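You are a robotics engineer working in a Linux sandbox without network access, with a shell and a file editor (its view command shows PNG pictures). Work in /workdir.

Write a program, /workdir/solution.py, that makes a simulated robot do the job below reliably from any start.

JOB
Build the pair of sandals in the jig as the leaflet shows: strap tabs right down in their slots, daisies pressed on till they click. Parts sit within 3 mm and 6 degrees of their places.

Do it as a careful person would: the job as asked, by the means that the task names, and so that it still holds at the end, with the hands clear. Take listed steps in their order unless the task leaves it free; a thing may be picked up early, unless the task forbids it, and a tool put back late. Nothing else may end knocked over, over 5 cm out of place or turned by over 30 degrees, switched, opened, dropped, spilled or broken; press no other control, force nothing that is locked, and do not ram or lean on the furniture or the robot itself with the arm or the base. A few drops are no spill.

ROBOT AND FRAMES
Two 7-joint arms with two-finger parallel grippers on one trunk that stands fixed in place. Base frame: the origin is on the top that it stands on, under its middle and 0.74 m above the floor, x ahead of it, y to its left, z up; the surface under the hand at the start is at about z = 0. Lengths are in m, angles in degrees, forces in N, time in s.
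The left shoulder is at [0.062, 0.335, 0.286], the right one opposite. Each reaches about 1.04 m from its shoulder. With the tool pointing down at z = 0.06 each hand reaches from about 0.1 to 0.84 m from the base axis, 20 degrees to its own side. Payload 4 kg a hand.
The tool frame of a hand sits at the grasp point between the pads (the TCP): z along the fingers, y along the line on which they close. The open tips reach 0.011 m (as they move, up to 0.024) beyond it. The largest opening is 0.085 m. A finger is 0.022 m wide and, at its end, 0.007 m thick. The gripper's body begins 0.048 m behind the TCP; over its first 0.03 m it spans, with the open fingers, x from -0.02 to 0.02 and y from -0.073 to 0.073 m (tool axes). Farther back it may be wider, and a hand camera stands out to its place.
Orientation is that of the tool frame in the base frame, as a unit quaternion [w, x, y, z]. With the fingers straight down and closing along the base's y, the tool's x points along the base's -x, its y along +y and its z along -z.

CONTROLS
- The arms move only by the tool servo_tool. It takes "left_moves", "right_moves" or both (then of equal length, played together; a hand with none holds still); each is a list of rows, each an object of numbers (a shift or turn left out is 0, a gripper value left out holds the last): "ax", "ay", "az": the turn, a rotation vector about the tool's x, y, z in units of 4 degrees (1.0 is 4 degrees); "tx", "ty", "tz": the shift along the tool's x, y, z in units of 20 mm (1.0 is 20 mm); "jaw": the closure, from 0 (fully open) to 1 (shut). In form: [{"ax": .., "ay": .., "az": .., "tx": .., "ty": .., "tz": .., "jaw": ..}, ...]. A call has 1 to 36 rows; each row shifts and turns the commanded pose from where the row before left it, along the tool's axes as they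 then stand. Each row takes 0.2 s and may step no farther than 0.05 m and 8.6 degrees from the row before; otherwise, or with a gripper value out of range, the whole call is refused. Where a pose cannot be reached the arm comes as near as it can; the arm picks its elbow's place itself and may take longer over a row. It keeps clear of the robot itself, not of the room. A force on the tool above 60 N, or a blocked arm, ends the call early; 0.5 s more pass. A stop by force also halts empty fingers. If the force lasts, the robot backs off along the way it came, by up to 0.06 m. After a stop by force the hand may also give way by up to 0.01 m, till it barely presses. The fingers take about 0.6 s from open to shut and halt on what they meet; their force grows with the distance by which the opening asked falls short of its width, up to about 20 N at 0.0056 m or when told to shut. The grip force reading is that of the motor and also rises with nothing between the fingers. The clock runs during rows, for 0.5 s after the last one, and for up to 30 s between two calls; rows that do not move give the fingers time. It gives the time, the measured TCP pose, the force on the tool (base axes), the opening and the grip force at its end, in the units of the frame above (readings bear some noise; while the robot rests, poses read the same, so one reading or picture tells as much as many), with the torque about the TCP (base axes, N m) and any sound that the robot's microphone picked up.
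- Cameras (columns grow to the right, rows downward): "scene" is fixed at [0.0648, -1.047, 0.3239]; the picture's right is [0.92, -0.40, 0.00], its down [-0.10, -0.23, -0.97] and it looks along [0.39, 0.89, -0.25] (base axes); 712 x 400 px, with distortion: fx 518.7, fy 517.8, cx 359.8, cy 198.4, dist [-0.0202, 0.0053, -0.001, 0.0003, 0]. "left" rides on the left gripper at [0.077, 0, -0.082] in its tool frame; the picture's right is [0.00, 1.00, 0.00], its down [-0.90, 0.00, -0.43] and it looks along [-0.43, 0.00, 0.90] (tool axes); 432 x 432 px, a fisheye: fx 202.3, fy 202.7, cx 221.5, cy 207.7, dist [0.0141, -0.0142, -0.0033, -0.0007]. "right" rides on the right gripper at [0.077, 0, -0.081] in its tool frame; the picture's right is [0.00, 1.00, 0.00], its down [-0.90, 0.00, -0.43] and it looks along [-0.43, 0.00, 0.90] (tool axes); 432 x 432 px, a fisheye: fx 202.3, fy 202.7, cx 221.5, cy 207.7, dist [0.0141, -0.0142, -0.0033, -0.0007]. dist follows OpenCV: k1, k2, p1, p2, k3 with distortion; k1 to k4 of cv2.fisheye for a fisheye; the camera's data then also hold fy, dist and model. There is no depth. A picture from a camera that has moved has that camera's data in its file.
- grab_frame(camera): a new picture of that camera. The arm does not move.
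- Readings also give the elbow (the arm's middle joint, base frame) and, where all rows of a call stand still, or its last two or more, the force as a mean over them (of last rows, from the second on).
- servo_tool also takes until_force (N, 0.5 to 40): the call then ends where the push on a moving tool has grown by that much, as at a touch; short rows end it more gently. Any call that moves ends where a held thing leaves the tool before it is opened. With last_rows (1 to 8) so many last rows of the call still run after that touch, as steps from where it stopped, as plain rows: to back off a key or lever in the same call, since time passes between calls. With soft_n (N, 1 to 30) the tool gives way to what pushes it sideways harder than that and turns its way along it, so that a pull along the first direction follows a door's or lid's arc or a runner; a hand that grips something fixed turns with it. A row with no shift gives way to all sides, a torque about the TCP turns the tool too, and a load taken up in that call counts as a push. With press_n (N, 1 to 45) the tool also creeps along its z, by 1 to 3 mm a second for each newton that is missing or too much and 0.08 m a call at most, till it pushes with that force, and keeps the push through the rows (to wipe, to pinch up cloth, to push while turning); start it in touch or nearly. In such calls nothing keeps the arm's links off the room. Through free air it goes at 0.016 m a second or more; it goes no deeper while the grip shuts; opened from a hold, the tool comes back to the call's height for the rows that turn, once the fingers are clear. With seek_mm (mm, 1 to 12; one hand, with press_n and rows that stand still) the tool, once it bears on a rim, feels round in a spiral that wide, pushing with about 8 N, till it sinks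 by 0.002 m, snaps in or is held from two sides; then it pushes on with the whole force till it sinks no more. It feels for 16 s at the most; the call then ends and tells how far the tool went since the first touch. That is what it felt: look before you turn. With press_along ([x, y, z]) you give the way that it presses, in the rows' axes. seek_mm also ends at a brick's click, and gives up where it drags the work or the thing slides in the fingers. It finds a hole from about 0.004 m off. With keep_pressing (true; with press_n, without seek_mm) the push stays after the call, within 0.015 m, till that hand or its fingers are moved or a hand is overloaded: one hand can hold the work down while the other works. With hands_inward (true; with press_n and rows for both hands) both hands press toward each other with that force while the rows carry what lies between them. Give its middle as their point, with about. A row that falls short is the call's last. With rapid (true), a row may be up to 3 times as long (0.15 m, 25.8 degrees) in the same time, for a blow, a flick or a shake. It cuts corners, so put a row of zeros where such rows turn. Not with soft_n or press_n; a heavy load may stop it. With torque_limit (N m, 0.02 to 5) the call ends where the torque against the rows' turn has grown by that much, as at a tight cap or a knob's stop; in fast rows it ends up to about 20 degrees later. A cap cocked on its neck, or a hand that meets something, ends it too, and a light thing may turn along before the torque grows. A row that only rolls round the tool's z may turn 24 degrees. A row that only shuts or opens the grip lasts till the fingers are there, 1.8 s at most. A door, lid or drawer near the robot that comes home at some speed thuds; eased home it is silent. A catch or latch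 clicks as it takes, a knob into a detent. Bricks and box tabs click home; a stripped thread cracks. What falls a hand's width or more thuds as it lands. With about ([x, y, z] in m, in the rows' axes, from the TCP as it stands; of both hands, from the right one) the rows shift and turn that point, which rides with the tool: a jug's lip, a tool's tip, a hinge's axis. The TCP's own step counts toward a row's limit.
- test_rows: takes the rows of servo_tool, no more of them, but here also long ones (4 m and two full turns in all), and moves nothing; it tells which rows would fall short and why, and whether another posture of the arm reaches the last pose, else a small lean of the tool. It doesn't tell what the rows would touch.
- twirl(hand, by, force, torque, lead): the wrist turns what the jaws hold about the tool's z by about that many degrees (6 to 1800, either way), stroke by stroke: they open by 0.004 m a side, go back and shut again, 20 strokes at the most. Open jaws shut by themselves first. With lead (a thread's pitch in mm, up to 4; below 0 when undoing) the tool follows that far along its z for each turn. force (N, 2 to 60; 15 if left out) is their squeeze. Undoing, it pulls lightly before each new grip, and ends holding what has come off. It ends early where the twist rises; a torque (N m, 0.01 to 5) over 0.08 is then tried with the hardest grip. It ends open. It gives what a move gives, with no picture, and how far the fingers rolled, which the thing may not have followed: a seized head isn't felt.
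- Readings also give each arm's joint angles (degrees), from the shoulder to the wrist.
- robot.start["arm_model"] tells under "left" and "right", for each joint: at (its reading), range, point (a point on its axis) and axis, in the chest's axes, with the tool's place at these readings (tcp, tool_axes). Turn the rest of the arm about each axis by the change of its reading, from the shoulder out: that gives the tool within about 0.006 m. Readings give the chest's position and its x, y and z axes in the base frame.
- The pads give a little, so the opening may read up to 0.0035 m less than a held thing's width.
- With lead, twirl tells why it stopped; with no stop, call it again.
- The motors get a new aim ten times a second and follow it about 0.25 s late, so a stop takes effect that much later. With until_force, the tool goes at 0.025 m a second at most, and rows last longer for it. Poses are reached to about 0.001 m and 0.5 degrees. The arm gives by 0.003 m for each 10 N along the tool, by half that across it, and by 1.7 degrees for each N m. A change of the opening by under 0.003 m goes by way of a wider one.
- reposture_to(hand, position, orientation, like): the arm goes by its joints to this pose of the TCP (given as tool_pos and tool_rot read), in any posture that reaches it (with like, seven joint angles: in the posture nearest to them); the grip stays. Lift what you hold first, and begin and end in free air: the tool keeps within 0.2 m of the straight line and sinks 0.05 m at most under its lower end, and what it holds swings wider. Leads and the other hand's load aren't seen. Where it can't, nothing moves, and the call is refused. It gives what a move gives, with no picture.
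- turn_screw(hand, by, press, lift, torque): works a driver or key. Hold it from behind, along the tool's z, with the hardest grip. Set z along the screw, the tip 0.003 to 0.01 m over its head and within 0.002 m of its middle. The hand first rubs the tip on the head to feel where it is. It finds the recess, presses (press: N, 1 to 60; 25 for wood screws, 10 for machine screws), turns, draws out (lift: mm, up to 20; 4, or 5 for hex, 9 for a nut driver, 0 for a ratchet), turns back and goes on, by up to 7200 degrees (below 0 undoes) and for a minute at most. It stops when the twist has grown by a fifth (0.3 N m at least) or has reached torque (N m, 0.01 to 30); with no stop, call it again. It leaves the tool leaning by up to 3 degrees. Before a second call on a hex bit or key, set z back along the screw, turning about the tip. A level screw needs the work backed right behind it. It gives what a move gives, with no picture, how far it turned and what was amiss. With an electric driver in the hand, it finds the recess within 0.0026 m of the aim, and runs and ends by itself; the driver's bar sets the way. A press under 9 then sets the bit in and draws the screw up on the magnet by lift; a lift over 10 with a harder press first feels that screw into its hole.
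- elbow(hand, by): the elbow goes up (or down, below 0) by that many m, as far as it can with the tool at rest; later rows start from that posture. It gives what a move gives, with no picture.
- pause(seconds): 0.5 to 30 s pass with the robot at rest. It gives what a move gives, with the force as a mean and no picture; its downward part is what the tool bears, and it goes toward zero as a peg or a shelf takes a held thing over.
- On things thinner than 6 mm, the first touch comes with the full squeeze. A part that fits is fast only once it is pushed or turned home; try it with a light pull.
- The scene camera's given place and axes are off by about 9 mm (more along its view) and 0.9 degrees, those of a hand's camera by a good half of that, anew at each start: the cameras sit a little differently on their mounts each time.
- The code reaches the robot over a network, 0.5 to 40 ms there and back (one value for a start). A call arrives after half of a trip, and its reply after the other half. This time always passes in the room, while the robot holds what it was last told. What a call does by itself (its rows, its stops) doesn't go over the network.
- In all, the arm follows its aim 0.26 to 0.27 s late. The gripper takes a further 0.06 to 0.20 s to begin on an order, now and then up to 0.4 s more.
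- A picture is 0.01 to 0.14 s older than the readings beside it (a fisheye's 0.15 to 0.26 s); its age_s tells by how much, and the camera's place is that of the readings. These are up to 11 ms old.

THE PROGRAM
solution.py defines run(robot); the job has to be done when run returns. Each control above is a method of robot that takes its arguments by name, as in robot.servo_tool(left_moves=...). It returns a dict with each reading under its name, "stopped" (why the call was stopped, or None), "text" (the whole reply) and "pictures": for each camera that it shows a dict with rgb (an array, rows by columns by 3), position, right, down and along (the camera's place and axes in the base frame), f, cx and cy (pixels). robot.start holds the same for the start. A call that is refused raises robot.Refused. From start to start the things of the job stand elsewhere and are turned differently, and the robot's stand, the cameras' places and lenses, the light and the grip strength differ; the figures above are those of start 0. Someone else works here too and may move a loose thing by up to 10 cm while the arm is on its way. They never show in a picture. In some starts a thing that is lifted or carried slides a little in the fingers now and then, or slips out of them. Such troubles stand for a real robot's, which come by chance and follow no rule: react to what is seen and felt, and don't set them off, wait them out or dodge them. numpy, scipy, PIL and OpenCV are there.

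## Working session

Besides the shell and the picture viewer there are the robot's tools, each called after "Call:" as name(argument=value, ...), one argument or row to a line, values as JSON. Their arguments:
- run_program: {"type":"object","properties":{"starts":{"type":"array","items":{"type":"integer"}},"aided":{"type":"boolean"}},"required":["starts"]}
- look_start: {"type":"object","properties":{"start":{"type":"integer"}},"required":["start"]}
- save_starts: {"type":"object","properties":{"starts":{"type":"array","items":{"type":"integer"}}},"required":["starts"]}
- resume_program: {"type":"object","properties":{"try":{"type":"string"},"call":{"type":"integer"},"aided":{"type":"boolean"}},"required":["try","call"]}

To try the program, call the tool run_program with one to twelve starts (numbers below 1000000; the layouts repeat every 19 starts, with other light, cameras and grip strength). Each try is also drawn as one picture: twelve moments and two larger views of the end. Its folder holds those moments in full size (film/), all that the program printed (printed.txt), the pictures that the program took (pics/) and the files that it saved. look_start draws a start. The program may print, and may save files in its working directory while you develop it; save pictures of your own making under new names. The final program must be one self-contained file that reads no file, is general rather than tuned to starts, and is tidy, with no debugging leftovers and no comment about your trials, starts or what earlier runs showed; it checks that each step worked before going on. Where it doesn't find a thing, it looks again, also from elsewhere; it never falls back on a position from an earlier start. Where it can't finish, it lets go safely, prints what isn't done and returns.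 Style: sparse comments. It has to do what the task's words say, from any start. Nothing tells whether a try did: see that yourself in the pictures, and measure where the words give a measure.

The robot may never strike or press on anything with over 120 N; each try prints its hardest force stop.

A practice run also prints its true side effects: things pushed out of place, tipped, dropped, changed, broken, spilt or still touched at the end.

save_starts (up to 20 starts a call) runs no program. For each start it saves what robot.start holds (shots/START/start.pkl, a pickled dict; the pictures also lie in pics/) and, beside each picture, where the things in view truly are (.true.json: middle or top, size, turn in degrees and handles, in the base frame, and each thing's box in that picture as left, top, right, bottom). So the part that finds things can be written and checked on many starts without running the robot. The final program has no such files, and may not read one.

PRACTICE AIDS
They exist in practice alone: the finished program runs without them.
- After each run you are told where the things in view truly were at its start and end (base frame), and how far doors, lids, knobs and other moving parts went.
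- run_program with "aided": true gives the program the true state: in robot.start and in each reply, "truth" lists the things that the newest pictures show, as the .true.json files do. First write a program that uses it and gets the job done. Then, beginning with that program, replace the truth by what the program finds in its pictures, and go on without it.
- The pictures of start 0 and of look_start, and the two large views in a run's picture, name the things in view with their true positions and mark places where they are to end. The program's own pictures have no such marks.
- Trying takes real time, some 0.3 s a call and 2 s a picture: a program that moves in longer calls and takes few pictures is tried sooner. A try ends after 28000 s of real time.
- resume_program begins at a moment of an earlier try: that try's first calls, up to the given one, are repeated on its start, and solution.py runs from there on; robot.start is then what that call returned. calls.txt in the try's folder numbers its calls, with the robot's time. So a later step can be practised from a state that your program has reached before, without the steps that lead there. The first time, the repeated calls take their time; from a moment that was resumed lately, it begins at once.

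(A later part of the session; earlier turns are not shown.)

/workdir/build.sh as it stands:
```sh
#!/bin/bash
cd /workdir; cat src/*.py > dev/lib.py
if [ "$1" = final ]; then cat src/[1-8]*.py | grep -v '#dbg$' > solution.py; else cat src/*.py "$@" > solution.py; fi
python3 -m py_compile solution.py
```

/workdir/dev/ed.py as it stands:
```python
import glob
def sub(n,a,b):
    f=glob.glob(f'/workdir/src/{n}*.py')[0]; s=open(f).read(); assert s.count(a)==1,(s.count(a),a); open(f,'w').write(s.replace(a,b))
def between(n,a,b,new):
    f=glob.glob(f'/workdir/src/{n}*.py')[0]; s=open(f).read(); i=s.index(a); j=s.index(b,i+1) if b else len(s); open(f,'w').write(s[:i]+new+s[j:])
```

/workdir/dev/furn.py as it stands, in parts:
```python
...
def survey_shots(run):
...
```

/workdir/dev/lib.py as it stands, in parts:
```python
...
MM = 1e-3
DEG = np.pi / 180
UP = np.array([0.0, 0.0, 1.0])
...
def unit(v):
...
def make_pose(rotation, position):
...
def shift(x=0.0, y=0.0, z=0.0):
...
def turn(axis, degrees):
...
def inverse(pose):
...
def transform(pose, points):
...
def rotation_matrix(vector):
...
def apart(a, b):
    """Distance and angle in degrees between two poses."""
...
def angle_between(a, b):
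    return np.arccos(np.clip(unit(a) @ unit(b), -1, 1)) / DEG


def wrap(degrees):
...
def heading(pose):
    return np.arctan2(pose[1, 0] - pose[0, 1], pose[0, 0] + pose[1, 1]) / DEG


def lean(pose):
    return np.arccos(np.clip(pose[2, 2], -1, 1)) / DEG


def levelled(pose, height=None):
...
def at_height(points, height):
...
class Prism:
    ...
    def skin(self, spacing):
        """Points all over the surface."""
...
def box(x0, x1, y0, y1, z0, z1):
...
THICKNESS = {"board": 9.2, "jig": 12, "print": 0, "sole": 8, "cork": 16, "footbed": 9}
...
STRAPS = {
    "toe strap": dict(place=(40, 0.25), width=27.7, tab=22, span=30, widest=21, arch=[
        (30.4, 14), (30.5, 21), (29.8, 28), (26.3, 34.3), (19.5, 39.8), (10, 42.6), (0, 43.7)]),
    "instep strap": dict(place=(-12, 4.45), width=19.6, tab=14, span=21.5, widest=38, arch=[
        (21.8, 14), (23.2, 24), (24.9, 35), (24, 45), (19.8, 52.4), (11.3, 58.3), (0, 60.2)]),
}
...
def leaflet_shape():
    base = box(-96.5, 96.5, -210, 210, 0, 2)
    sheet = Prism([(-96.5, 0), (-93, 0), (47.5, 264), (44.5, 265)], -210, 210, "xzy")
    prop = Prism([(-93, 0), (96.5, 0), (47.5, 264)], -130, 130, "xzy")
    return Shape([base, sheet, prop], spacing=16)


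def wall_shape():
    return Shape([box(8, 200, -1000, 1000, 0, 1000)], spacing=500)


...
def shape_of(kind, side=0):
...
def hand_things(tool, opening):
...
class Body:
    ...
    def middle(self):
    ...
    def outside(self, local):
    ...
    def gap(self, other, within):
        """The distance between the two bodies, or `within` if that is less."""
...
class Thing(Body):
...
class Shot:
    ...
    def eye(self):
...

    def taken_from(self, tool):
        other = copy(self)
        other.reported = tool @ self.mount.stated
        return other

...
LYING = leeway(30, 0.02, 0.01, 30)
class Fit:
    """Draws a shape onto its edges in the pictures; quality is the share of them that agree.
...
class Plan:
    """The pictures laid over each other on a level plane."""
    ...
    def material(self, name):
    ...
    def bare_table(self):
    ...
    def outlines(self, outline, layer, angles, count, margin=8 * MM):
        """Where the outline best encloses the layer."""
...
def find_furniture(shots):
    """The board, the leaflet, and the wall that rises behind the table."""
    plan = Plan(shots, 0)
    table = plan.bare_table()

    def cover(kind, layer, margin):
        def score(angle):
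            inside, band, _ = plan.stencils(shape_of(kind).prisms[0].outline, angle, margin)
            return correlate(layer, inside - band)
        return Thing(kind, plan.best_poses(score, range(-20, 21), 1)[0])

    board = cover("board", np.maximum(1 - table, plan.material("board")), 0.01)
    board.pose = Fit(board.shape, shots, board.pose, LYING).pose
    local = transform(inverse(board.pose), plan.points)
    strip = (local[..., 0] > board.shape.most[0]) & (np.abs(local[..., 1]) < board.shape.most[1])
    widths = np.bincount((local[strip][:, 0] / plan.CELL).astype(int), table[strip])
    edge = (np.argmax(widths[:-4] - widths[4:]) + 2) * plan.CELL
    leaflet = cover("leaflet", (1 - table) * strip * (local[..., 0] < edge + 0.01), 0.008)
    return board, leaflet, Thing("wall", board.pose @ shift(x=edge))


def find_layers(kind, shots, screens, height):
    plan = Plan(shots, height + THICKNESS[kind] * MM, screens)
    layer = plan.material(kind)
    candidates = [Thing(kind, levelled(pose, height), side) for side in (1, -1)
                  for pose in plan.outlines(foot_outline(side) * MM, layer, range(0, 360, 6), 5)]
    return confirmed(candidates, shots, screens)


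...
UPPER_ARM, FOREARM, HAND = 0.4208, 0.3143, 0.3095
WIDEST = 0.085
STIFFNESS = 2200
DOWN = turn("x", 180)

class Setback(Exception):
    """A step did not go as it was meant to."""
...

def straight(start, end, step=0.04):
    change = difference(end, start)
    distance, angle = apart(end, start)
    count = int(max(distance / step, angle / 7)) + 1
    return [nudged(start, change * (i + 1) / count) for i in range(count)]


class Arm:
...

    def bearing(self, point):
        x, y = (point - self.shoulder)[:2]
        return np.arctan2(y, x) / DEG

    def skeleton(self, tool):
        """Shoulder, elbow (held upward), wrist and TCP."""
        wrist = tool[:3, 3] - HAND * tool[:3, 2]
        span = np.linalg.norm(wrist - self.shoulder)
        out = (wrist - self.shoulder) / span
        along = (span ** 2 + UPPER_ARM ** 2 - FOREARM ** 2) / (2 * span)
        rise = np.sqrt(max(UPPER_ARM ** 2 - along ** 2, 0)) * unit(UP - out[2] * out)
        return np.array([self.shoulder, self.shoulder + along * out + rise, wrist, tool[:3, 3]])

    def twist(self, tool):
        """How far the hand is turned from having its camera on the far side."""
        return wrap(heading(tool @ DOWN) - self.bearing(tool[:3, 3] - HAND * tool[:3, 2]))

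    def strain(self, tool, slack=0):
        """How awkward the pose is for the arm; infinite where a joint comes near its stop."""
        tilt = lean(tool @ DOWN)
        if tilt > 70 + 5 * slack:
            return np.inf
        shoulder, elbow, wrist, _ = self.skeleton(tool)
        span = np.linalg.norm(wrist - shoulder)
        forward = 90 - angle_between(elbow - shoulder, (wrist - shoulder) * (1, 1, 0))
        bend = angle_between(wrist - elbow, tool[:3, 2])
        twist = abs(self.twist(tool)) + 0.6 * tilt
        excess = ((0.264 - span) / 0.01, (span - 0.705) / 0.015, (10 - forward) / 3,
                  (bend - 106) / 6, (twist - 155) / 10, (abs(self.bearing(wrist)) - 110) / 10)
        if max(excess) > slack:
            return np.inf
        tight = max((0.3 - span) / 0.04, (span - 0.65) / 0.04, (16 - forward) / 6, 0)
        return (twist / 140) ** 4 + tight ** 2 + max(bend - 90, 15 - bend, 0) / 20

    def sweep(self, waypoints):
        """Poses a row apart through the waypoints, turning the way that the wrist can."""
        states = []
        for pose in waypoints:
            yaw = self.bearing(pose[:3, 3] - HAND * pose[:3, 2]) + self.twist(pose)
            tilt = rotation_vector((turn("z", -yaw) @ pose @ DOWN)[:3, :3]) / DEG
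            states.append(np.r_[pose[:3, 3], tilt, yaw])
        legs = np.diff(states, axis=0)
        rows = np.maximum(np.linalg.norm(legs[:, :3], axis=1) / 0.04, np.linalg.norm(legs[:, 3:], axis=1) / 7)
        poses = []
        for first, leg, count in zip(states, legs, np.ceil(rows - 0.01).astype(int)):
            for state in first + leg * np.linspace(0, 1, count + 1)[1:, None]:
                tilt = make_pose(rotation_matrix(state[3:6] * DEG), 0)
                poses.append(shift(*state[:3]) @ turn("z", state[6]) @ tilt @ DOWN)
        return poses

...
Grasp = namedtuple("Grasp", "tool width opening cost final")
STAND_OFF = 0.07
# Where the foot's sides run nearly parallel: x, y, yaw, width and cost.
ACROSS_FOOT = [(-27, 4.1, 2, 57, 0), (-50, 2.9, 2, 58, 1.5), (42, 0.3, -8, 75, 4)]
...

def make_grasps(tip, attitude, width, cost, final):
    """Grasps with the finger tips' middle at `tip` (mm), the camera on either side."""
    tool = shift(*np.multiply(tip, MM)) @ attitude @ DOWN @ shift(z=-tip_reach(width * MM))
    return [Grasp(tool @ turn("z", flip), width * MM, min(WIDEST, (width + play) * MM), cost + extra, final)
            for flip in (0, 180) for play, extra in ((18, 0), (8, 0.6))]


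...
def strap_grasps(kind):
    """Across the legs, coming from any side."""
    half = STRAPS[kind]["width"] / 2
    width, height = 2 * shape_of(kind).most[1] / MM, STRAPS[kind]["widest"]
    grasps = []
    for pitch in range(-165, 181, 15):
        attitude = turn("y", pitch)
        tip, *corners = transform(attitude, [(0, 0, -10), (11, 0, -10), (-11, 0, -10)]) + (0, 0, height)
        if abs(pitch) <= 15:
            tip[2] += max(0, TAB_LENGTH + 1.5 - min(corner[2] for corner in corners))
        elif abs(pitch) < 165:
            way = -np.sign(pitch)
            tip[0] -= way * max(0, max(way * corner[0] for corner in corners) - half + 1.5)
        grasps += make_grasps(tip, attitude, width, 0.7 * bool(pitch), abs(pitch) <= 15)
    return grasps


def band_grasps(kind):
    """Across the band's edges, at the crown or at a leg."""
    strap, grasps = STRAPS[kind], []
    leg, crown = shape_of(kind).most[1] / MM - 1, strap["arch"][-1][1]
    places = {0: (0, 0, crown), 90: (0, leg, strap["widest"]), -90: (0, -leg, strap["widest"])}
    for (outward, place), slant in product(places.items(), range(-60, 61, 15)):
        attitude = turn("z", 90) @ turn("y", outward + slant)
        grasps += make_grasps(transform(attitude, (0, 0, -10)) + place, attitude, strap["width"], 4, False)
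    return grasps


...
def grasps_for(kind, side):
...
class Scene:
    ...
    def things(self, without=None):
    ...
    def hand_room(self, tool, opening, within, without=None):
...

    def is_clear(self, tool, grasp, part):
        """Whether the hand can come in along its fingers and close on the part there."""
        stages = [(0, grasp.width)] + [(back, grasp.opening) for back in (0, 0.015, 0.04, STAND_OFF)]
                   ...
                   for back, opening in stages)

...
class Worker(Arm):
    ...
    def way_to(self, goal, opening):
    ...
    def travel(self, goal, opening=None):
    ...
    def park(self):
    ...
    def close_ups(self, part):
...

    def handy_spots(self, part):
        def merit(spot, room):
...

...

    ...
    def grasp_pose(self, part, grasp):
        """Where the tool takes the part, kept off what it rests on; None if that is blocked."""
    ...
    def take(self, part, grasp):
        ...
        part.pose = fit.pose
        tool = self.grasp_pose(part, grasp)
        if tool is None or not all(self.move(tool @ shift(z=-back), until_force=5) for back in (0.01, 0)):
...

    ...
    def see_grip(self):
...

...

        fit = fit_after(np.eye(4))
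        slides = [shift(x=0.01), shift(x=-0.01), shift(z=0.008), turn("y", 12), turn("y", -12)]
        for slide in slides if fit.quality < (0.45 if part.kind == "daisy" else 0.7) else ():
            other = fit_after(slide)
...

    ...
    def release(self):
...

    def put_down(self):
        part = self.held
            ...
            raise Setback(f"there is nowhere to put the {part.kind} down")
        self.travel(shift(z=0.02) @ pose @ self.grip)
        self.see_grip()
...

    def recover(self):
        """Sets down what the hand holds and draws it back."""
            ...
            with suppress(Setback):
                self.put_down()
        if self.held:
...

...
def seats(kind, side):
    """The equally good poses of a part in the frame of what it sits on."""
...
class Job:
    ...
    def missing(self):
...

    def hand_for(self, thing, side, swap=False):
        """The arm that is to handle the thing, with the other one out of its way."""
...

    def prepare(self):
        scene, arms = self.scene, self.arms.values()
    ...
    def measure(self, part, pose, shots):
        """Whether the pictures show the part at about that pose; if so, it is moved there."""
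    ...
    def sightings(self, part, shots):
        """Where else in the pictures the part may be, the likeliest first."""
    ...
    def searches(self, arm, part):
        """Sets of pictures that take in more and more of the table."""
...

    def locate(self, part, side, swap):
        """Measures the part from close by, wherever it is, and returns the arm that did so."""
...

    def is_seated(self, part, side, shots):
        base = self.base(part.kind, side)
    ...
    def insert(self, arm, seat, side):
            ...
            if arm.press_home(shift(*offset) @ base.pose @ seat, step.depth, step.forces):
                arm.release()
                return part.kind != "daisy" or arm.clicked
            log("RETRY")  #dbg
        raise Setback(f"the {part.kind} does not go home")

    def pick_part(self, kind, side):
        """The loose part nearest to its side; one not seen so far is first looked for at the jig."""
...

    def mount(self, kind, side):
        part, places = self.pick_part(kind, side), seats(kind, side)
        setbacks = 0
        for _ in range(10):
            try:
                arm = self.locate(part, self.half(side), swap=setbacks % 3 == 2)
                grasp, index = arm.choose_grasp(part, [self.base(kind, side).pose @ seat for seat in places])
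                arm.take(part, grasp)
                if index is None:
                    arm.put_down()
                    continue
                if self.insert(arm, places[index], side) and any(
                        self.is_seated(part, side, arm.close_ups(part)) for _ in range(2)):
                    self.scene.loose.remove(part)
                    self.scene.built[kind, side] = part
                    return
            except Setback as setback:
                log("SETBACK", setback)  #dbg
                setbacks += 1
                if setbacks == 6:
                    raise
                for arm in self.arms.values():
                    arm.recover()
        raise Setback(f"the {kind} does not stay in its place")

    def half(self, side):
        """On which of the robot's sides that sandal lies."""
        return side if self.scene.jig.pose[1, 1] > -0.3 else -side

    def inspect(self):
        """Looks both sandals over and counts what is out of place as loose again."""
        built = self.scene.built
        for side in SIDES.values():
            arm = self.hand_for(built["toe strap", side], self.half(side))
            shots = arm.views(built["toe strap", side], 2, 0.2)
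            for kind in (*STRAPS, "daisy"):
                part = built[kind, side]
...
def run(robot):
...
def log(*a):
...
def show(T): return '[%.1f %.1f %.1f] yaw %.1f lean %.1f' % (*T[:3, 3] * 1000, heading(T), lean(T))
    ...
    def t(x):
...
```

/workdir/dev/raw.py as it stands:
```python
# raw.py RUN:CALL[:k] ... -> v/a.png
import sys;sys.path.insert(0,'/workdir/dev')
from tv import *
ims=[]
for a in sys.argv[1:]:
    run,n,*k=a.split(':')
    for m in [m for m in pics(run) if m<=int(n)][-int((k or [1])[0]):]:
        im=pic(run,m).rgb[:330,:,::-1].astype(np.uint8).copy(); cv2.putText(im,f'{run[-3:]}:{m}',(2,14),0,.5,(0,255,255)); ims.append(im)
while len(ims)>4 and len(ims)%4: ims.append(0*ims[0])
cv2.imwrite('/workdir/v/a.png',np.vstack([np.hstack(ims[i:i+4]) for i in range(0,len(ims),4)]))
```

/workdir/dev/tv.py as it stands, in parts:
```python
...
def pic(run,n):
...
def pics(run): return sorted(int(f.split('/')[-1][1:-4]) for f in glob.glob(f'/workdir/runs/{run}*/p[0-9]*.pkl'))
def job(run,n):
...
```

View /workdir/v/a.png

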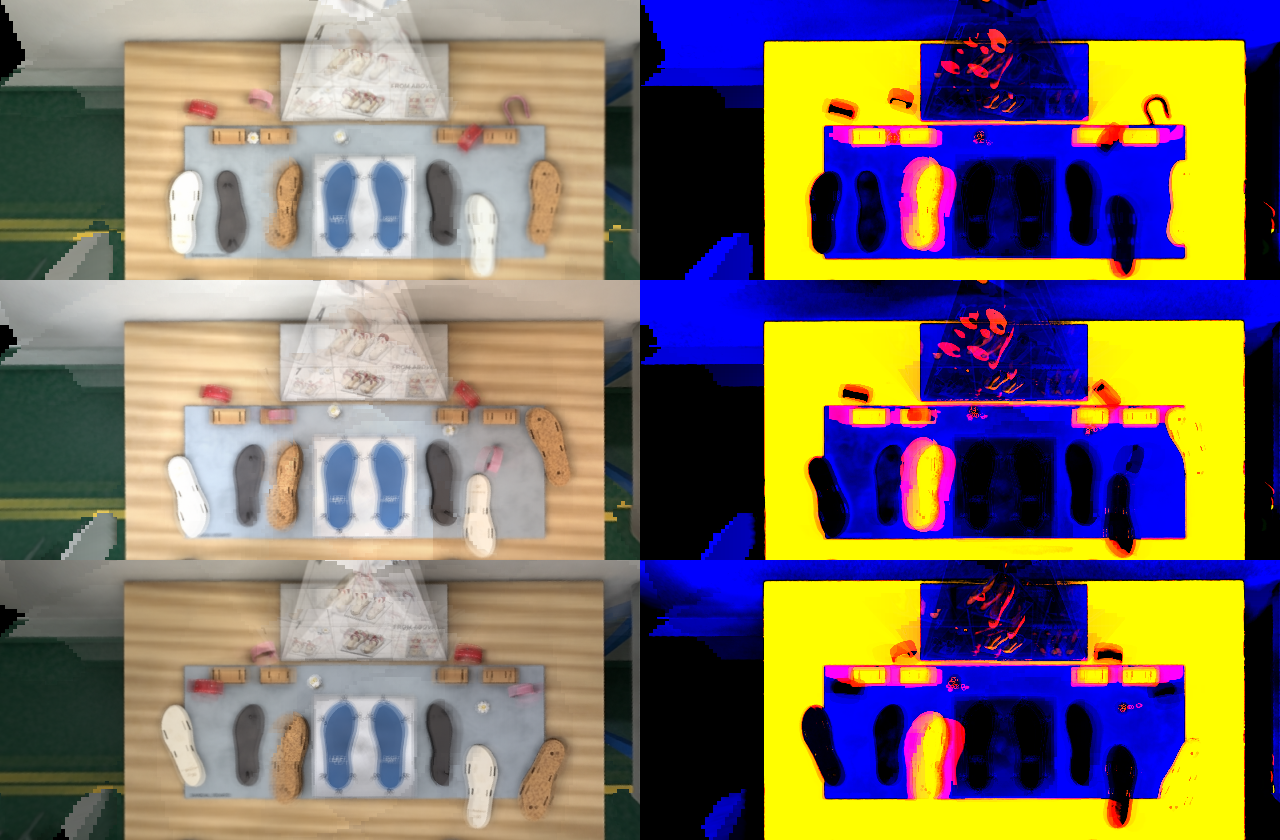

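```bash
cd /workdir && python3 - <<'E'
import sys;sys.path.insert(0,'dev')
from ed import *
between('30','    plan = Plan(shots, 0)\n','def find_layers','''    plan, above = Plan(shots, 0), Plan(shots, THICKNESS["board"] * MM)
    table = plan.bare_table()

    def cover(kind, plan, layer):
        pose = plan.outlines(shape_of(kind).prisms[0].outline, layer, np.arange(-20, 20.1, 0.5), 1)[0]
        return Thing(kind, levelled(pose, 0))

    board = cover("board", above, np.maximum(0.5 - table / 2, above.material("board")))
    board.pose = Fit(board.shape, shots, board.pose, LYING).pose
    local = transform(inverse(board.pose), plan.points)
    strip = (local[..., 0] > board.shape.most[0]) & (np.abs(local[..., 1]) < board.shape.most[1])
    widths = np.bincount((local[strip][:, 0] / plan.CELL).astype(int), table[strip])
    near = np.argmax(widths[:-6] - widths[6:]) * plan.CELL
    edge = near + widths[round(near / plan.CELL):][:8].sum() / widths.max() * plan.CELL
    leaflet = cover("leaflet", plan, (1 - table) * strip * (local[..., 0] < edge))
    return board, leaflet, Thing("wall", board.pose @ shift(x=edge))


''')
sub('10','box(8, 200, -1000','box(3, 200, -1000')
sub('10','return np.arccos(np.clip(unit(a) @ unit(b), -1, 1)) / DEG','return np.arccos(np.clip((unit(a) * unit(b)).sum(-1), -1, 1)) / DEG')
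sub('10','np.arctan2(pose[1, 0] - pose[0, 1], pose[0, 0] + pose[1, 1])','np.arctan2(pose[..., 1, 0] - pose[..., 0, 1], pose[..., 0, 0] + pose[..., 1, 1])')
sub('10','np.clip(pose[2, 2], -1, 1)','np.clip(pose[..., 2, 2], -1, 1)')
between('40','    def bearing','    def sweep','''    def bearing(self, point):
        way = point - self.shoulder
        return np.arctan2(way[..., 1], way[..., 0]) / DEG

    def skeleton(self, tool):
        """Shoulder, elbow (held upward), wrist and TCP."""
        wrist = wrist_of(tool)
        span = np.linalg.norm(wrist - self.shoulder, axis=-1, keepdims=True)
        out = (wrist - self.shoulder) / span
        along = (span ** 2 + UPPER_ARM ** 2 - FOREARM ** 2) / (2 * span)
        rise = np.sqrt(np.maximum(UPPER_ARM ** 2 - along ** 2, 0)) * unit(UP - out[..., 2:] * out)
        return [self.shoulder, self.shoulder + along * out + rise, wrist, tool[..., :3, 3]]

    def twist(self, tool):
        """How far the hand is turned from having its camera on the far side."""
        return wrap(heading(tool @ DOWN) - self.bearing(wrist_of(tool)))

    def strain(self, tool, slack=0):
        """How awkward each pose is for the arm; infinite where a joint comes near its stop."""
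        shoulder, elbow, wrist, _ = self.skeleton(tool)
        tilt = 180 - lean(tool)
        span = np.linalg.norm(wrist - shoulder, axis=-1)
        forward = 90 - angle_between(elbow - shoulder, (wrist - shoulder) * (1, 1, 0))
        bend = angle_between(wrist - elbow, tool[..., :3, 2])
        twist = abs(self.twist(tool)) + 0.6 * tilt
        excess = [(0.264 - span) / 0.01, (span - 0.705) / 0.015, (10 - forward) / 3, (bend - 106) / 6,
                  (tilt - 70) / 5, (twist - 155) / 10, (abs(self.bearing(wrist)) - 110) / 10]
        tight = np.max([(0.3 - span) / 0.04, (span - 0.65) / 0.04, (16 - forward) / 6], 0).clip(0)
        cost = (twist / 140) ** 4 + tight ** 2 + np.maximum(bend - 90, 15 - bend).clip(0) / 20
        return cost + np.where(np.max(excess, 0) > slack, np.inf, 0)

    def effort(self, tool):
        """The strain of coming in to a grasp."""
        return np.maximum(self.strain(tool), self.strain(tool @ shift(z=-STAND_OFF), slack=0.5))

''')
sub('40','self.bearing(pose[:3, 3] - HAND * pose[:3, 2]) + self.twist(pose)','self.bearing(wrist_of(pose)) + self.twist(pose)')
sub('40','def straight(','''def wrist_of(tool):
    return tool[..., :3, 3] - HAND * tool[..., :3, 2]


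def straight(''')
sub('40','WIDEST = 0.085\n','WIDEST = 0.085\nSTAND_OFF = 0.07\n')
sub('50','STAND_OFF = 0.07\n','')
between('50','        grasps += make_grasps(tip, attitude, width, 0.7','def band_grasps','''        grasps += make_grasps(tip, attitude, width, 0.7 * bool(pitch), abs(pitch) <= 15)
        for skew in (12, -12):
            axis, wider = ("x", 1) if abs(abs(pitch) - 90) <= 30 else ("z", 3)
            grasps += make_grasps(tip, turn(axis, skew) @ attitude, width + wider, 3.5, False)
    return grasps


''')
between('50','    def is_clear',None,'''    def tool_for(self, part, pose, grasp):
        """Where the tool holds the part at that pose, kept off what it rests on; None if blocked."""
        tool = pose @ grasp.tool
        lacking = MM - self.room(hand_things(tool, grasp.width)[0], MM, part)
        tool = shift(z=lacking) @ tool
        stages = [(0, grasp.width)] + [(back, grasp.opening) for back in (0, 0.015, 0.04, STAND_OFF)]
        rooms = (self.hand_room(tool @ shift(z=-back), opening, MM, part) for back, opening in stages)
        return tool if lacking < 3 * MM and all(room > 0.4 * MM for room in rooms) else None

    def tightness(self, part, pose, grasp):
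        tool = self.tool_for(part, pose, grasp)
        if tool is None:
            return np.inf
        bodies = zip(hand_things(shift(z=3 * MM) @ tool, grasp.opening), (4 * MM, 0.018, 0.025))
        return sum(2 - 2 * self.room(body, ample, part) / ample for body, ample in bodies)

    def free_spots(self, part):
        """Places on the board that lie apart from each other, with the room the part would have."""
        points = np.vstack([transform(thing.pose, thing.shape.skin) for thing in self.things(part)[1:]]
                           + [transform(self.board.pose, prism.skin(0.01)) for prism in self.board.shape.prisms[1:]])
        grid = product(np.arange(-0.08, 0.13, 0.02), np.arange(-0.4, 0.41, 0.02))
        spots = [spot for spot in grid if min(self.board.shape.most[:2] - np.abs(spot)) > 0.06]
        spots = transform(self.board.pose, at_height(spots, THICKNESS["board"] * MM))
        rooms = np.minimum(cKDTree(points[:, :2]).query(spots[:, :2])[0] - part.shape.radius, 0.04)
        kept = []
        for i in np.argsort(-rooms - 0.1 * spots[:, 0]):
            if rooms[i] > -0.045 * abs(part.side) and all(np.linalg.norm(spots[i] - spots[j]) > 0.07 for j in kept):
                kept.append(i)
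        return [(spots[i], rooms[i]) for i in kept[:8]]

    def resting_poses(self, part):
        """Poses in which the part may be put down for a while, with what each costs."""
        attitudes = [np.eye(4)]
        if part.kind in STRAPS:
            attitudes += [turn("y", 90), turn("y", -90)]
        if part.kind == "daisy" and lean(part.pose) > 90:
            attitudes += [turn("y", 68) @ turn("z", yaw) for yaw in np.arange(22.5, 360, 45)]
            attitudes += [turn("y", 180)]
        for attitude, (spot, room) in product(attitudes, self.free_spots(part)):
            pose = attitude @ shift(*-part.shape.middle)
            pose = shift(z=-transform(pose, part.shape.skin)[:, 2].min()) @ pose
            for yaw in range(0, 360, 20):
                yield 8 - room / 0.02 + lean(pose) / 90, shift(*spot) @ turn("z", yaw) @ pose

    def is_vacant(self, part, pose):
        body = Body(part.shape, pose)
        return (self.board.gap(Body(part.shape, shift(z=5 * MM) @ pose), 5 * MM) > 4 * MM
                and all(thing.gap(body, 0.012) > 0.01 for thing in self.things(part)[1:]))


def cheapest_steps(costs, dues):
    """The (pose, hold) pairs that lead from pose 0 to a pose without a due, at the least cost."""
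    lying = np.where(dues == 0, 0, np.inf)
    for _ in range(4):
        held = (costs + lying[:, None]).min(0)
        lying = np.minimum(lying, (costs + held).min(1) + dues)
    steps, pose = [], 0
    while dues[pose] and np.isfinite(costs[pose] + held).any():
        hold = np.argmin(costs[pose] + held)
        steps += [(pose, hold), (np.argmin(costs[:, hold] + lying), hold)]
        pose = steps[-1][0]
    return steps


def plan_move(scene, arms, part, goals, failed):
    """The arm and grasp to take the part with, and the goal or stop on the way to carry it to."""
    dues, poses = zip((np.inf, part.pose), *((0, goal) for goal in goals), *scene.resting_poses(part))
    holds, stack = list(product(arms, grasps_for(part.kind, part.side))), np.array(poses)
    costs = np.full((len(poses), len(holds)), np.inf, np.float32)
    for i, (arm, grasp) in enumerate(holds):
        tools = stack @ grasp.tool
        usable = (lean(tools) > 110) & ((tools[:, 2] @ HAND_CORNERS.T).min(1) > 0)
        repeats = sum(0.5 + 2 * np.exp(-(apart(grasp.tool, other.tool)[1] / 18) ** 2)
                      for hand, other in failed if hand is arm)
        costs[usable, i] = arm.effort(tools[usable]) + (grasp.cost + repeats + arms.index(arm)) / 2
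    checked = set()
    while steps := cheapest_steps(costs, np.array(dues)):
        if checked.issuperset(steps):
            log("plan", *["%s%.0f/%.0f(%.1f)" % (holds[h][0].name[0], lean(poses[p]), 180 - lean(poses[p] @ holds[h][1].tool), costs[p, h]) for p, h in steps], len(checked))  #dbg
            pose, hold = steps[1]
            return *holds[hold], poses[pose]
        for pose, hold in set(steps) - checked:
            costs[pose, hold] += scene.tightness(part, poses[pose], holds[hold][1])
            if pose > len(goals) and not scene.is_vacant(part, poses[pose]):
                costs[pose] = np.inf
        checked.update(steps)
    raise Setback(f"the hands cannot get at the {part.kind}")
''')
sub('50','\n\ndef make_grasps','''HAND_CORNERS = np.array([(0.1, 0, -0.08, 1), (-0.057, 0, -0.08, 1)])


def make_grasps''')
between('60','    def handy_spots','    def take','')
sub('60','tool = self.grasp_pose(part, grasp)','tool = self.scene.tool_for(part, part.pose, grasp)')
between('60','    def put_down','        self.travel(shift(z=0.02) @ pose','''    def find_rest(self):
        """Somewhere to put the held part down."""
        scene, part = self.scene, self.held
        grasp = Grasp(self.grip, self.opening, self.opening + 0.01, 0, False)
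        moves = [(cost + self.effort(pose @ self.grip) + apart(pose @ self.grip, self.pose)[1] / 200, pose)
                 for cost, pose in scene.resting_poses(part)]
        for cost, pose in sorted(moves, key=itemgetter(0)):
            if np.isfinite(cost) and scene.is_vacant(part, pose) and scene.tool_for(part, pose, grasp) is not None:
                return pose
        raise Setback(f"there is nowhere to put the {part.kind} down")

    def put_down(self, pose):
''')
sub('60','                self.put_down()','                self.put_down(self.find_rest())')
between('70','    def hand_for','    def prepare','''    def close_ups(self, thing, side):
        """Two pictures of the thing, and the arm that took them with the other out of its way."""
        nearer = self.arms[1 if thing.middle[1] > self.scene.jig.middle[1] - 0.15 * self.half(side) else -1]
        for arm in (nearer, nearer.partner):
            with suppress(Setback):
                arm.partner.park()
                return arm, arm.close_ups(thing)
        return nearer, []

''')
between('70','    def locate','    def is_seated','''    def locate(self, part, side):
        """Measures the part from close by, wherever it is, and returns the arm that did so."""
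        arm, shots = self.close_ups(part, side)
        if shots and self.measure(part, part.pose, shots):
            return arm
        for views in filter(None, chain([shots], self.searches(arm, part))):
            for sighting in self.sightings(part, views):
                arm, shots = self.close_ups(sighting, side)
                if shots and self.measure(part, sighting.pose, shots):
                    return arm
        raise Setback(f"the {part.kind} is not to be found")

''')
between('70','    def mount','    def half','''    def mount(self, kind, side):
        part, failed, setbacks = self.pick_part(kind, side), [], 0
        for _ in range(14):
            tried = []
            try:
                arm = self.locate(part, side)
                base = self.base(kind, side).pose
                goals = [base @ seat for seat in seats(kind, side)]
                arm, grasp, target = plan_move(self.scene, [arm, arm.partner], part, goals, failed)
                tried = [(arm, grasp)]
                arm.partner.park()
                arm.take(part, grasp)
                if not any(target is goal for goal in goals):
                    arm.put_down(target)
                    continue
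                self.insert(arm, inverse(base) @ target, side)
                if not any(self.is_seated(part, side, arm.close_ups(part)) for _ in range(2)):
                    raise Setback(f"the {kind} does not sit in its place")
                self.scene.loose.remove(part)
                self.scene.built[kind, side] = part
                return
            except Setback as setback:
                log("SETBACK", setback)  #dbg
                failed += tried
                setbacks += 1
                if setbacks == 7:
                    raise
                for arm in self.arms.values():
                    arm.recover()
        raise Setback(f"the {kind} cannot be turned the right way")

''')
sub('70','''                arm.release()
                return part.kind != "daisy" or arm.clicked
''','''                arm.release()
                if part.kind == "daisy" and not arm.clicked:
                    raise Setback("the daisy came off again")
                return
''')
sub('70','''            arm = self.hand_for(built["toe strap", side], self.half(side))
            shots = arm.views(built["toe strap", side], 2, 0.2)
''','''            arm, shots = self.close_ups(built["toe strap", side], side)
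''')
E
sed -i "s/elif w\[2\]=='grasp' and w\[-1\]=='None': ev='regrasp '+w\[6\]/elif w[2]=='plan' and len(w)>6: ev=re.sub(r'\\\\(.*?\\\\)','',' '.join(w[3:-1]))/" S; grep -n "plan" S
./build.sh; python3 --version; time python3 dev/furn.py new 013 015 017
```

```text
14:        elif w[2]=='plan' and len(w)>6: ev=re.sub(r'\(.*?\)','',' '.join(w[3:-1]))
Python 3.13.15
013_start26 L7 board [-0.  1.] 0.1 leaflet [3. 2.] 0 edge 374
013_start40 L2 board [ 0. -0.] 0.1 leaflet [4. 2.] 0 edge 376
015_start38 L0 board [ 1. -0.] 0.1 leaflet [4. 0.] 0 edge 374
015_start39 L1 board [1. 1.] 0.1 leaflet [ 3. -0.] 0 edge 374
015_start40 L2 board [1. 0.] 0.1 leaflet [4. 0.] 0 edge 376
015_start47 L9 board [ 1. -0.] 0.1 leaflet [3. 0.] 0 edge 374
015_start50 L12 board [ 1. -1.] 0.2 leaflet [4. 0.] 0 edge 377
017_start76 L0 board [ 1. -1.] -0.0 leaflet [4. 0.] 0 edge 376
017_start77 L1 board [1. 1.] 0.1 leaflet [ 6. -0.] 0 edge 374
017_start78 L2 board [-0.  0.] 0.1 leaflet [4. 2.] 0 edge 375
017_start79 L3 board [ 0. -0.] 0.0 leaflet [3. 1.] 0 edge 375
real	1m43.698s
user	1m41.590s
sys	0m2.334s
```

```bash
cd /workdir && python3 - <<'E'
import sys;sys.path.insert(0,'dev')
from ed import *
sub('10','base = box(-96.5, 96.5,','base = box(-96.5, 103,')
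E
./build.sh; python3 dev/furn.py new 013 017 & cat > /tmp/t.py <<'E'
import sys;sys.path.insert(0,'/workdir/dev')
from furn import *
def case(run,n,a,kind,side,g=None):
    j=job(run,n); sc=j.scene; arm=j.arms[a]; part=j.pick_part(kind,side); arm.partner.pose=arm.partner.rest
    if run[-2:] in('76','38','79'): sc.board,sc.leaflet,sc.fixtures[1]=find_furniture(survey_shots(run)[1])
    sh=[pic(run,k) for k in [k for k in pics(run) if k<=n][-2:]]
    lib.note=lambda *a:None; ok=j.measure(part,part.pose if g is None else g,sh); arm.pose=sh[-1].tool; t=time.time(); print(run,n,kind,ok,end=' ')
    try: arm,g,T=plan_move(sc,[arm,arm.partner],part,[j.base(kind,side).pose@s for s in seats(kind,side)],[])
    except Setback as e: print(e,time.time()-t); return
    t1=time.time(); arm.partner.pose=arm.partner.rest; arm.can_follow=lambda w:True; w=arm.way_to(part.pose@g.tool@shift(z=-STAND_OFF),.085)
    print('    way',w and len(w),'t %.1f %.1f'%(t1-t,time.time()-t1),show(T),g.cost)
case('015_start39',360,1,'instep strap',1)
for n in (359,369,386): case('017_start77',n,1,'instep strap',1)
case('015_start38',506,-1,'instep strap',-1)
case('017_start76',344,1,'instep strap',1)
case('017_start76',376,1,'instep strap',1,shift(.32,.382,0))
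case('015_start40',564,-1,'daisy',-1)
case('017_start78',237,-1,'footbed',-1)
case('017_start79',557,-1,'daisy',-1)
case('015_start50',416,1,'toe strap',-1)
E
python3 /tmp/t.py; wait
```

```text
013_start26 L7 board [-0.  1.] 0.1 leaflet [3. 2.] 0 edge 374
013_start40 L2 board [ 0. -0.] 0.1 leaflet [1. 2.] 0 edge 376
017_start76 L0 board [ 1. -1.] -0.0 leaflet [4. 0.] 0 edge 376
017_start77 L1 board [1. 1.] 0.1 leaflet [ 3. -0.] 0 edge 374
017_start78 L2 board [-0.  0.] 0.1 leaflet [1. 2.] 0 edge 375
017_start79 L3 board [ 0. -0.] 0.0 leaflet [0. 1.] 0 edge 375
015_start39 360 instep strap True plan l175/46(2.4) l90/45(0.8) r90/60(1.2) r0/30(0.9) 144
    way 6 t 1.3 0.1 [419.0 381.4 19.0] yaw -100.0 lean 90.0 0.7
017_start77 359 instep strap True the hands cannot get at the instep strap 3.3817169666290283
017_start77 369 instep strap True the hands cannot get at the instep strap 3.396392345428467
017_start77 386 instep strap True the hands cannot get at the instep strap 3.313276529312134
015_start38 506 instep strap True plan r89/1(1.4) r90/0(0.4) r90/60(0.7) r0/30(0.4) 47
    way 25 t 0.6 0.1 [379.0 276.3 19.0] yaw 60.0 lean 90.0 0.7
017_start76 344 instep strap True plan r0/30(1.5) r0/30(0.9) 26
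    way 28 t 0.4 0.2 [276.3 -49.9 40.2] yaw 0.4 lean 0.0 0.7
017_start76 376 instep strap True plan l89/29(0.9) l0/60(0.7) l0/15(0.4) l0/15(0.5) 29
    way 5 t 0.5 0.0 [304.7 -350.8 9.2] yaw -60.0 lean 0.0 1.2999999999999998
015_start40 564 daisy True plan r0/0(0.8) r0/0(1.5) 54
    way 5 t 0.5 0.1 [328.7 -166.6 86.3] yaw 89.8 lean 0.0 1.5
017_start78 237 footbed True plan r0/10(1.4) r0/10(1.3) r0/10(0.6) r0/10(0.4) 8
    way 3 t 0.1 0.0 [303.3 170.3 9.2] yaw -20.0 lean 0.0 2.3333333333333335
017_start79 557 daisy True plan r0/15(1.5) r0/15(0.6) 84
    way 2 t 0.5 0.0 [379.8 -116.9 85.9] yaw 179.7 lean 0.0 1.25
015_start50 416 toe strap True plan l89/1(0.4) l90/0(0.3) l90/30(0.4) l0/60(0.4) r0/0(0.5) r0/0(0.6) 271
    way 4 t 1.7 0.0 [304.4 125.0 23.1] yaw -40.0 lean 90.0 0.7
```

```bash
cd /workdir && python3 - <<'E'
import sys;sys.path.insert(0,'dev')
from ed import *
between('40','        excess = [','        cost = (twist','''        across = np.maximum(-self.side * wrist[..., 1], -self.side * tcp[..., 1])
        excess = [(0.264 - span) / 0.01, (span - 0.705) / 0.015, (10 - forward) / 3,
                  (bend - 106) / 6, (tilt - 70) / 5, (twist - 155) / 10,
                  (abs(self.bearing(wrist)) - 110) / 10, (across - 0.26) / 0.08]
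        tight = np.max([(0.3 - span) / 0.04, (span - 0.65) / 0.04, (16 - forward) / 6,
                        (across - 0.05) / 0.15], 0).clip(0)
''')
sub('40','shoulder, elbow, wrist, _ = self.skeleton(tool)','shoulder, elbow, wrist, tcp = self.skeleton(tool)')
sub('10','(-96.5, 0), (-93, 0), (47.5, 264), (44.5, 265)','(-98.5, 0), (-93, 0), (47.5, 264), (42.5, 265)')
E
./build.sh; cat > /tmp/t2.py <<'E'
import sys;sys.path.insert(0,'/workdir/dev')
from furn import *
run,n='017_start77',359
j=job(run,n); sc=j.scene; arm=j.arms[1]; part=j.pick_part('instep strap',1); sc.board,sc.leaflet,sc.fixtures[1]=find_furniture(survey_shots(run)[1])
j.measure(part,part.pose,[pic(run,k) for k in [k for k in pics(run) if k<=n][-2:]]); print(part.pose)
out=[]
for i,g in enumerate(grasps_for(part.kind,0)):
    T=part.pose@g.tool
    if i%2 and np.isfinite(arm.effort(T)):
        r=min((t.gap(b,.03)-m,t.kind,k,back) for back in (0,.07) for k,(b,m) in enumerate(zip(hand_things(T@shift(z=-back),g.opening),(0,.004,.007))) for t in (sc.leaflet,sc.fixtures[1]))
        out.append((r,i,g.cost,T[:3,2],T[:3,0],sc.hand_room(T,g.width,.01,part)))
for o in sorted(out,key=lambda o:-o[0][0])[:12]: print('%.1f'%(o[0][0]*1e3),*o[0][1:],o[1],'%.1f'%o[2],*o[3:5],'%.1f'%(o[5]*1e3))
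E
python3 /tmp/t2.py
```

```text
locate instep strap [657.8 222.1 62.0] yaw 30.7 lean 179.7 d [-1.  -0.8  0.2 -0.1  0.7  1.6] q 0.72
[[-0.18 -0.98 -0.    0.66]
 [-0.98  0.18 -0.    0.22]
 [ 0.01  0.   -1.    0.06]
 [ 0.    0.    0.    1.  ]]
19.7 wall 1 0 33 4.1 [ 0.02 -0.71 -0.7 ] [-0.02  0.7  -0.71] 8.9
18.7 wall 1 0 21 4.1 [ 0.01 -0.5  -0.86] [-0.02  0.86 -0.5 ] 9.6
14.4 leaflet 2 0 35 4.1 [ 0.02 -0.71 -0.7 ] [ 0.02 -0.7   0.71] 8.9
6.4 wall 1 0.07 41 4.1 [-0.06 -0.87 -0.48] [ 0.27  0.45 -0.85] -28.7
-2.9 leaflet 1 0 1 1.3 [-0.05 -0.26 -0.96] [ 0.18  0.95 -0.26] -2.9
-4.5 leaflet 1 0 9 4.1 [ 0.   -0.26 -0.96] [-0.03  0.96 -0.26] -4.5
-5.3 wall 2 0.07 13 1.3 [-0.09 -0.5  -0.86] [ 0.16  0.85 -0.5 ] 1.3
-8.2 wall 2 0.07 5 4.1 [-0.1  -0.24 -0.96] [ 0.37  0.89 -0.26] -1.1
-8.9 leaflet 2 0 23 4.1 [ 0.01 -0.5  -0.86] [ 0.02 -0.86  0.5 ] -8.9
-12.4 leaflet 2 0 15 1.3 [-0.09 -0.5  -0.86] [-0.16 -0.85  0.5 ] -12.4
-18.0 leaflet 2 0 3 1.3 [-0.05 -0.26 -0.96] [-0.18 -0.95  0.26] -18.0
-18.6 leaflet 2 0 7 4.1 [-0.1  -0.24 -0.96] [-0.37 -0.89  0.26] -18.6
```

```bash
cd /workdir && python3 - <<'E'
import sys;sys.path.insert(0,'dev')
from ed import *
between('50','        attitudes = [np.eye(4)]','        for attitude, (spot','''        overturned = lean(part.pose) > 100
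        attitudes = [np.eye(4)] + overturned * [turn("y", 180)]
        if part.kind in STRAPS:
            attitudes += [turn("y", 90), turn("y", -90)]
        if part.kind == "daisy" and overturned:
            attitudes += [turn("y", 68) @ turn("z", yaw) for yaw in np.arange(22.5, 360, 45)]
''')
sub('50','    for _ in range(4):\n        held','    for _ in range(6):\n        held')
sub('60','''        slides = [shift(x=0.01), shift(x=-0.01), shift(z=0.008), turn("y", 12), turn("y", -12)]
''','''        squared = make_pose(rotation_matrix(np.cross(self.grip[1, :3], (0, self.grip[1, 1], 0))), 0)
        slides = [squared, shift(x=0.01), shift(x=-0.01), shift(z=0.008), turn("y", 12), turn("y", -12)]
''')
E
./build.sh; python3 /tmp/t.py & cat > dev/mc.py <<'E'
import sys;sys.path.insert(0,'/workdir/dev')
from furn import *
rng=np.random.default_rng(int(sys.argv[1])); lib.log=lambda *a:None; n=bad=0
for run in ('015_start47','015_start40','017_start79','015_start50'):
    for f in sorted(glob.glob(f'/workdir/runs/{run}/s[0-9]*.pkl')):
        for rep in range(3):
            j=job(run,int(f[-7:-4])); sc=j.scene; kind,side=j.missing()[0]; part=j.pick_part(kind,side); p0=part.pose
            if not part.quality: continue
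            for _ in range(60):
                a=rng.uniform(0,6.3); part.pose=shift(*rng.uniform(.03,.1)*np.array([np.cos(a),np.sin(a)]))@p0
                P=transform(part.pose,part.shape.skin); on=(sc.board.outside(sc.board.local(P*[1,1,0]+[0,0,.004]))<0).any()
                part.pose=shift(z=.0092*on-P[:,2].min())@part.pose
                if sc.room(Body(part.shape,shift(z=.002)@part.pose),.002,part)>.001 and P[:,0].min()>.11: break
            else: continue
            n+=1
            try: plan_move(sc,list(j.arms.values()),part,[j.base(kind,side).pose@s for s in seats(kind,side)],[])
            except Setback: bad+=1; print(run,f[-7:-4],kind,side,show(part.pose),[(t.kind,round(t.gap(Body(part.shape,shift(z=.01)@part.pose) if t is sc.board else part,.03)*1e3)) for t in sc.fixtures+sc.things(part) if t.gap(part,.03)<.03],flush=True); pickle.dump((run,int(f[-7:-4]),part.pose),open(f'/tmp/bad{sys.argv[1]}_{bad}.pkl','wb'))
print(bad,'of',n)
E
time python3 dev/mc.py 0; wait
```

```text
015_start39 360 instep strap True Traceback (most recent call last):
  File "/workdir/dev/mc.py", line 16, in <module>
    try: plan_move(sc,list(j.arms.values()),part,[j.base(kind,side).pose@s for s in seats(kind,side)],[])
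         ~~~~~~~~~^^^^^^^^^^^^^^^^^^^^^^^^^^^^^^^^^^^^^^^^^^^^^^^^^^^^^^^^^^^^^^^^^^^^^^^^^^^^^^^^^^^^^^^
  File "/workdir/dev/lib.py", line 1255, in plan_move
    dues, poses = zip((np.inf, part.pose), *((0, goal) for goal in goals), *scene.resting_poses(part))
                  ~~~^^^^^^^^^^^^^^^^^^^^^^^^^^^^^^^^^^^^^^^^^^^^^^^^^^^^^^^^^^^^^^^^^^^^^^^^^^^^^^^^^
  File "/workdir/dev/lib.py", line 1222, in resting_poses
    attitudes = [np.eye(4)] + overturned * [turn("y", 180)]
                              ~~~~~~~~~~~^~~~~~~~~~~~~~~~~~
TypeError: can't multiply sequence by non-int of type 'numpy.bool'

real	0m0.688s
user	0m0.591s
sys	0m0.056s
Traceback (most recent call last):
  File "/tmp/t.py", line 12, in <module>
    case('015_start39',360,1,'instep strap',1)
    ~~~~^^^^^^^^^^^^^^^^^^^^^^^^^^^^^^^^^^^^^^
  File "/tmp/t.py", line 8, in case
    try: arm,g,T=plan_move(sc,[arm,arm.partner],part,[j.base(kind,side).pose@s for s in seats(kind,side)],[])
                 ~~~~~~~~~^^^^^^^^^^^^^^^^^^^^^^^^^^^^^^^^^^^^^^^^^^^^^^^^^^^^^^^^^^^^^^^^^^^^^^^^^^^^^^^^^^^
  File "/workdir/dev/lib.py", line 1255, in plan_move
    dues, poses = zip((np.inf, part.pose), *((0, goal) for goal in goals), *scene.resting_poses(part))
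                  ~~~^^^^^^^^^^^^^^^^^^^^^^^^^^^^^^^^^^^^^^^^^^^^^^^^^^^^^^^^^^^^^^^^^^^^^^^^^^^^^^^^^
  File "/workdir/dev/lib.py", line 1222, in resting_poses
    attitudes = [np.eye(4)] + overturned * [turn("y", 180)]
                              ~~~~~~~~~~~^~~~~~~~~~~~~~~~~~
TypeError: can't multiply sequence by non-int of type 'numpy.bool'
```

```bash
cd /workdir && python3 - <<'E'
import sys;sys.path.insert(0,'dev')
from ed import *
sub('50','attitudes = [np.eye(4)] + overturned * [turn("y", 180)]','attitudes = [np.eye(4), turn("y", 180)] if overturned else [np.eye(4)]')
E
./build.sh; python3 /tmp/t.py > /tmp/o1 2>&1 & time python3 dev/mc.py 0; wait; cat /tmp/o1
```

```text
015_start40 056 sole 1 [329.8 149.6 9.8] yaw 0.2 lean 0.7 [('board', 10), ('cork', 9), ('instep strap', 24)]
015_start40 094 sole -1 [227.6 -318.7 9.6] yaw 0.3 lean 0.6 [('trunk', 16), ('board', 10), ('footbed', 8)]
015_start40 094 sole -1 [230.0 -321.9 9.6] yaw 0.3 lean 0.6 [('trunk', 18), ('board', 10), ('footbed', 5)]
3 of 138
015_start39 360 instep strap True plan l175/46(2.4) l90/45(1.3) l90/60(2.1) l0/30(0.4) 139
    way 6 t 1.3 0.1 [429.0 377.7 19.0] yaw -120.0 lean 90.0 0.7
017_start77 359 instep strap True plan l180/30(2.1) l180/30(1.8) l180/60(1.6) l90/30(0.4) l90/60(1.9) l0/30(0.4) 654
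    way 28 t 3.4 0.1 [414.2 271.1 70.5] yaw 0.0 lean 180.0 3.5
017_start77 369 instep strap True plan l179/30(2.1) l180/30(1.8) l180/60(1.6) l90/30(0.4) l90/60(1.9) l0/30(0.4) 653
    way 27 t 3.3 0.1 [414.2 271.1 70.5] yaw 0.0 lean 180.0 3.5
017_start77 386 instep strap True plan l179/31(2.1) l180/30(1.8) l180/60(1.6) l90/30(0.4) l90/60(1.9) l0/30(0.4) 654
    way 28 t 3.0 0.1 [414.2 271.1 70.5] yaw 0.0 lean 180.0 3.5
015_start38 506 instep strap True plan r89/14(0.4) r90/15(0.9) r90/60(2.2) r0/30(0.4) 49
    way 6 t 0.7 0.0 [370.7 -500.4 19.0] yaw -80.0 lean 90.0 0.7
017_start76 344 instep strap True plan l0/30(0.7) l0/30(1.9) 19
    way 13 t 0.5 0.1 [276.3 -49.9 40.2] yaw 0.4 lean 0.0 0.7
017_start76 376 instep strap True plan l89/29(0.9) l0/60(2.0) l0/0(0.0) l0/0(0.0) 29
    way 5 t 0.5 0.0 [364.8 89.2 9.2] yaw -100.0 lean 0.0 1.2999999999999998
015_start40 564 daisy True plan r0/0(0.8) r0/0(1.5) 54
    way 5 t 0.5 0.0 [328.7 -166.6 86.3] yaw 89.8 lean 0.0 1.5
017_start78 237 footbed True plan r0/10(1.4) r0/10(1.8) r0/0(0.6) r0/0(1.0) 8
    way 3 t 0.1 0.0 [303.3 170.3 9.2] yaw 140.0 lean 0.0 2.3333333333333335
017_start79 557 daisy True plan r0/15(1.5) r0/15(0.6) 84
    way 2 t 0.6 0.0 [379.8 -116.9 85.9] yaw 179.7 lean 0.0 1.25
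015_start50 416 toe strap True plan l89/1(0.4) l90/0(0.3) l90/30(0.4) l0/60(1.7) l0/0(0.0) l0/0(0.1) 252
    way 4 t 1.6 0.0 [304.4 125.0 23.1] yaw -40.0 lean 90.0 0.7
real	0m38.148s
user	0m37.593s
sys	0m0.088s
```

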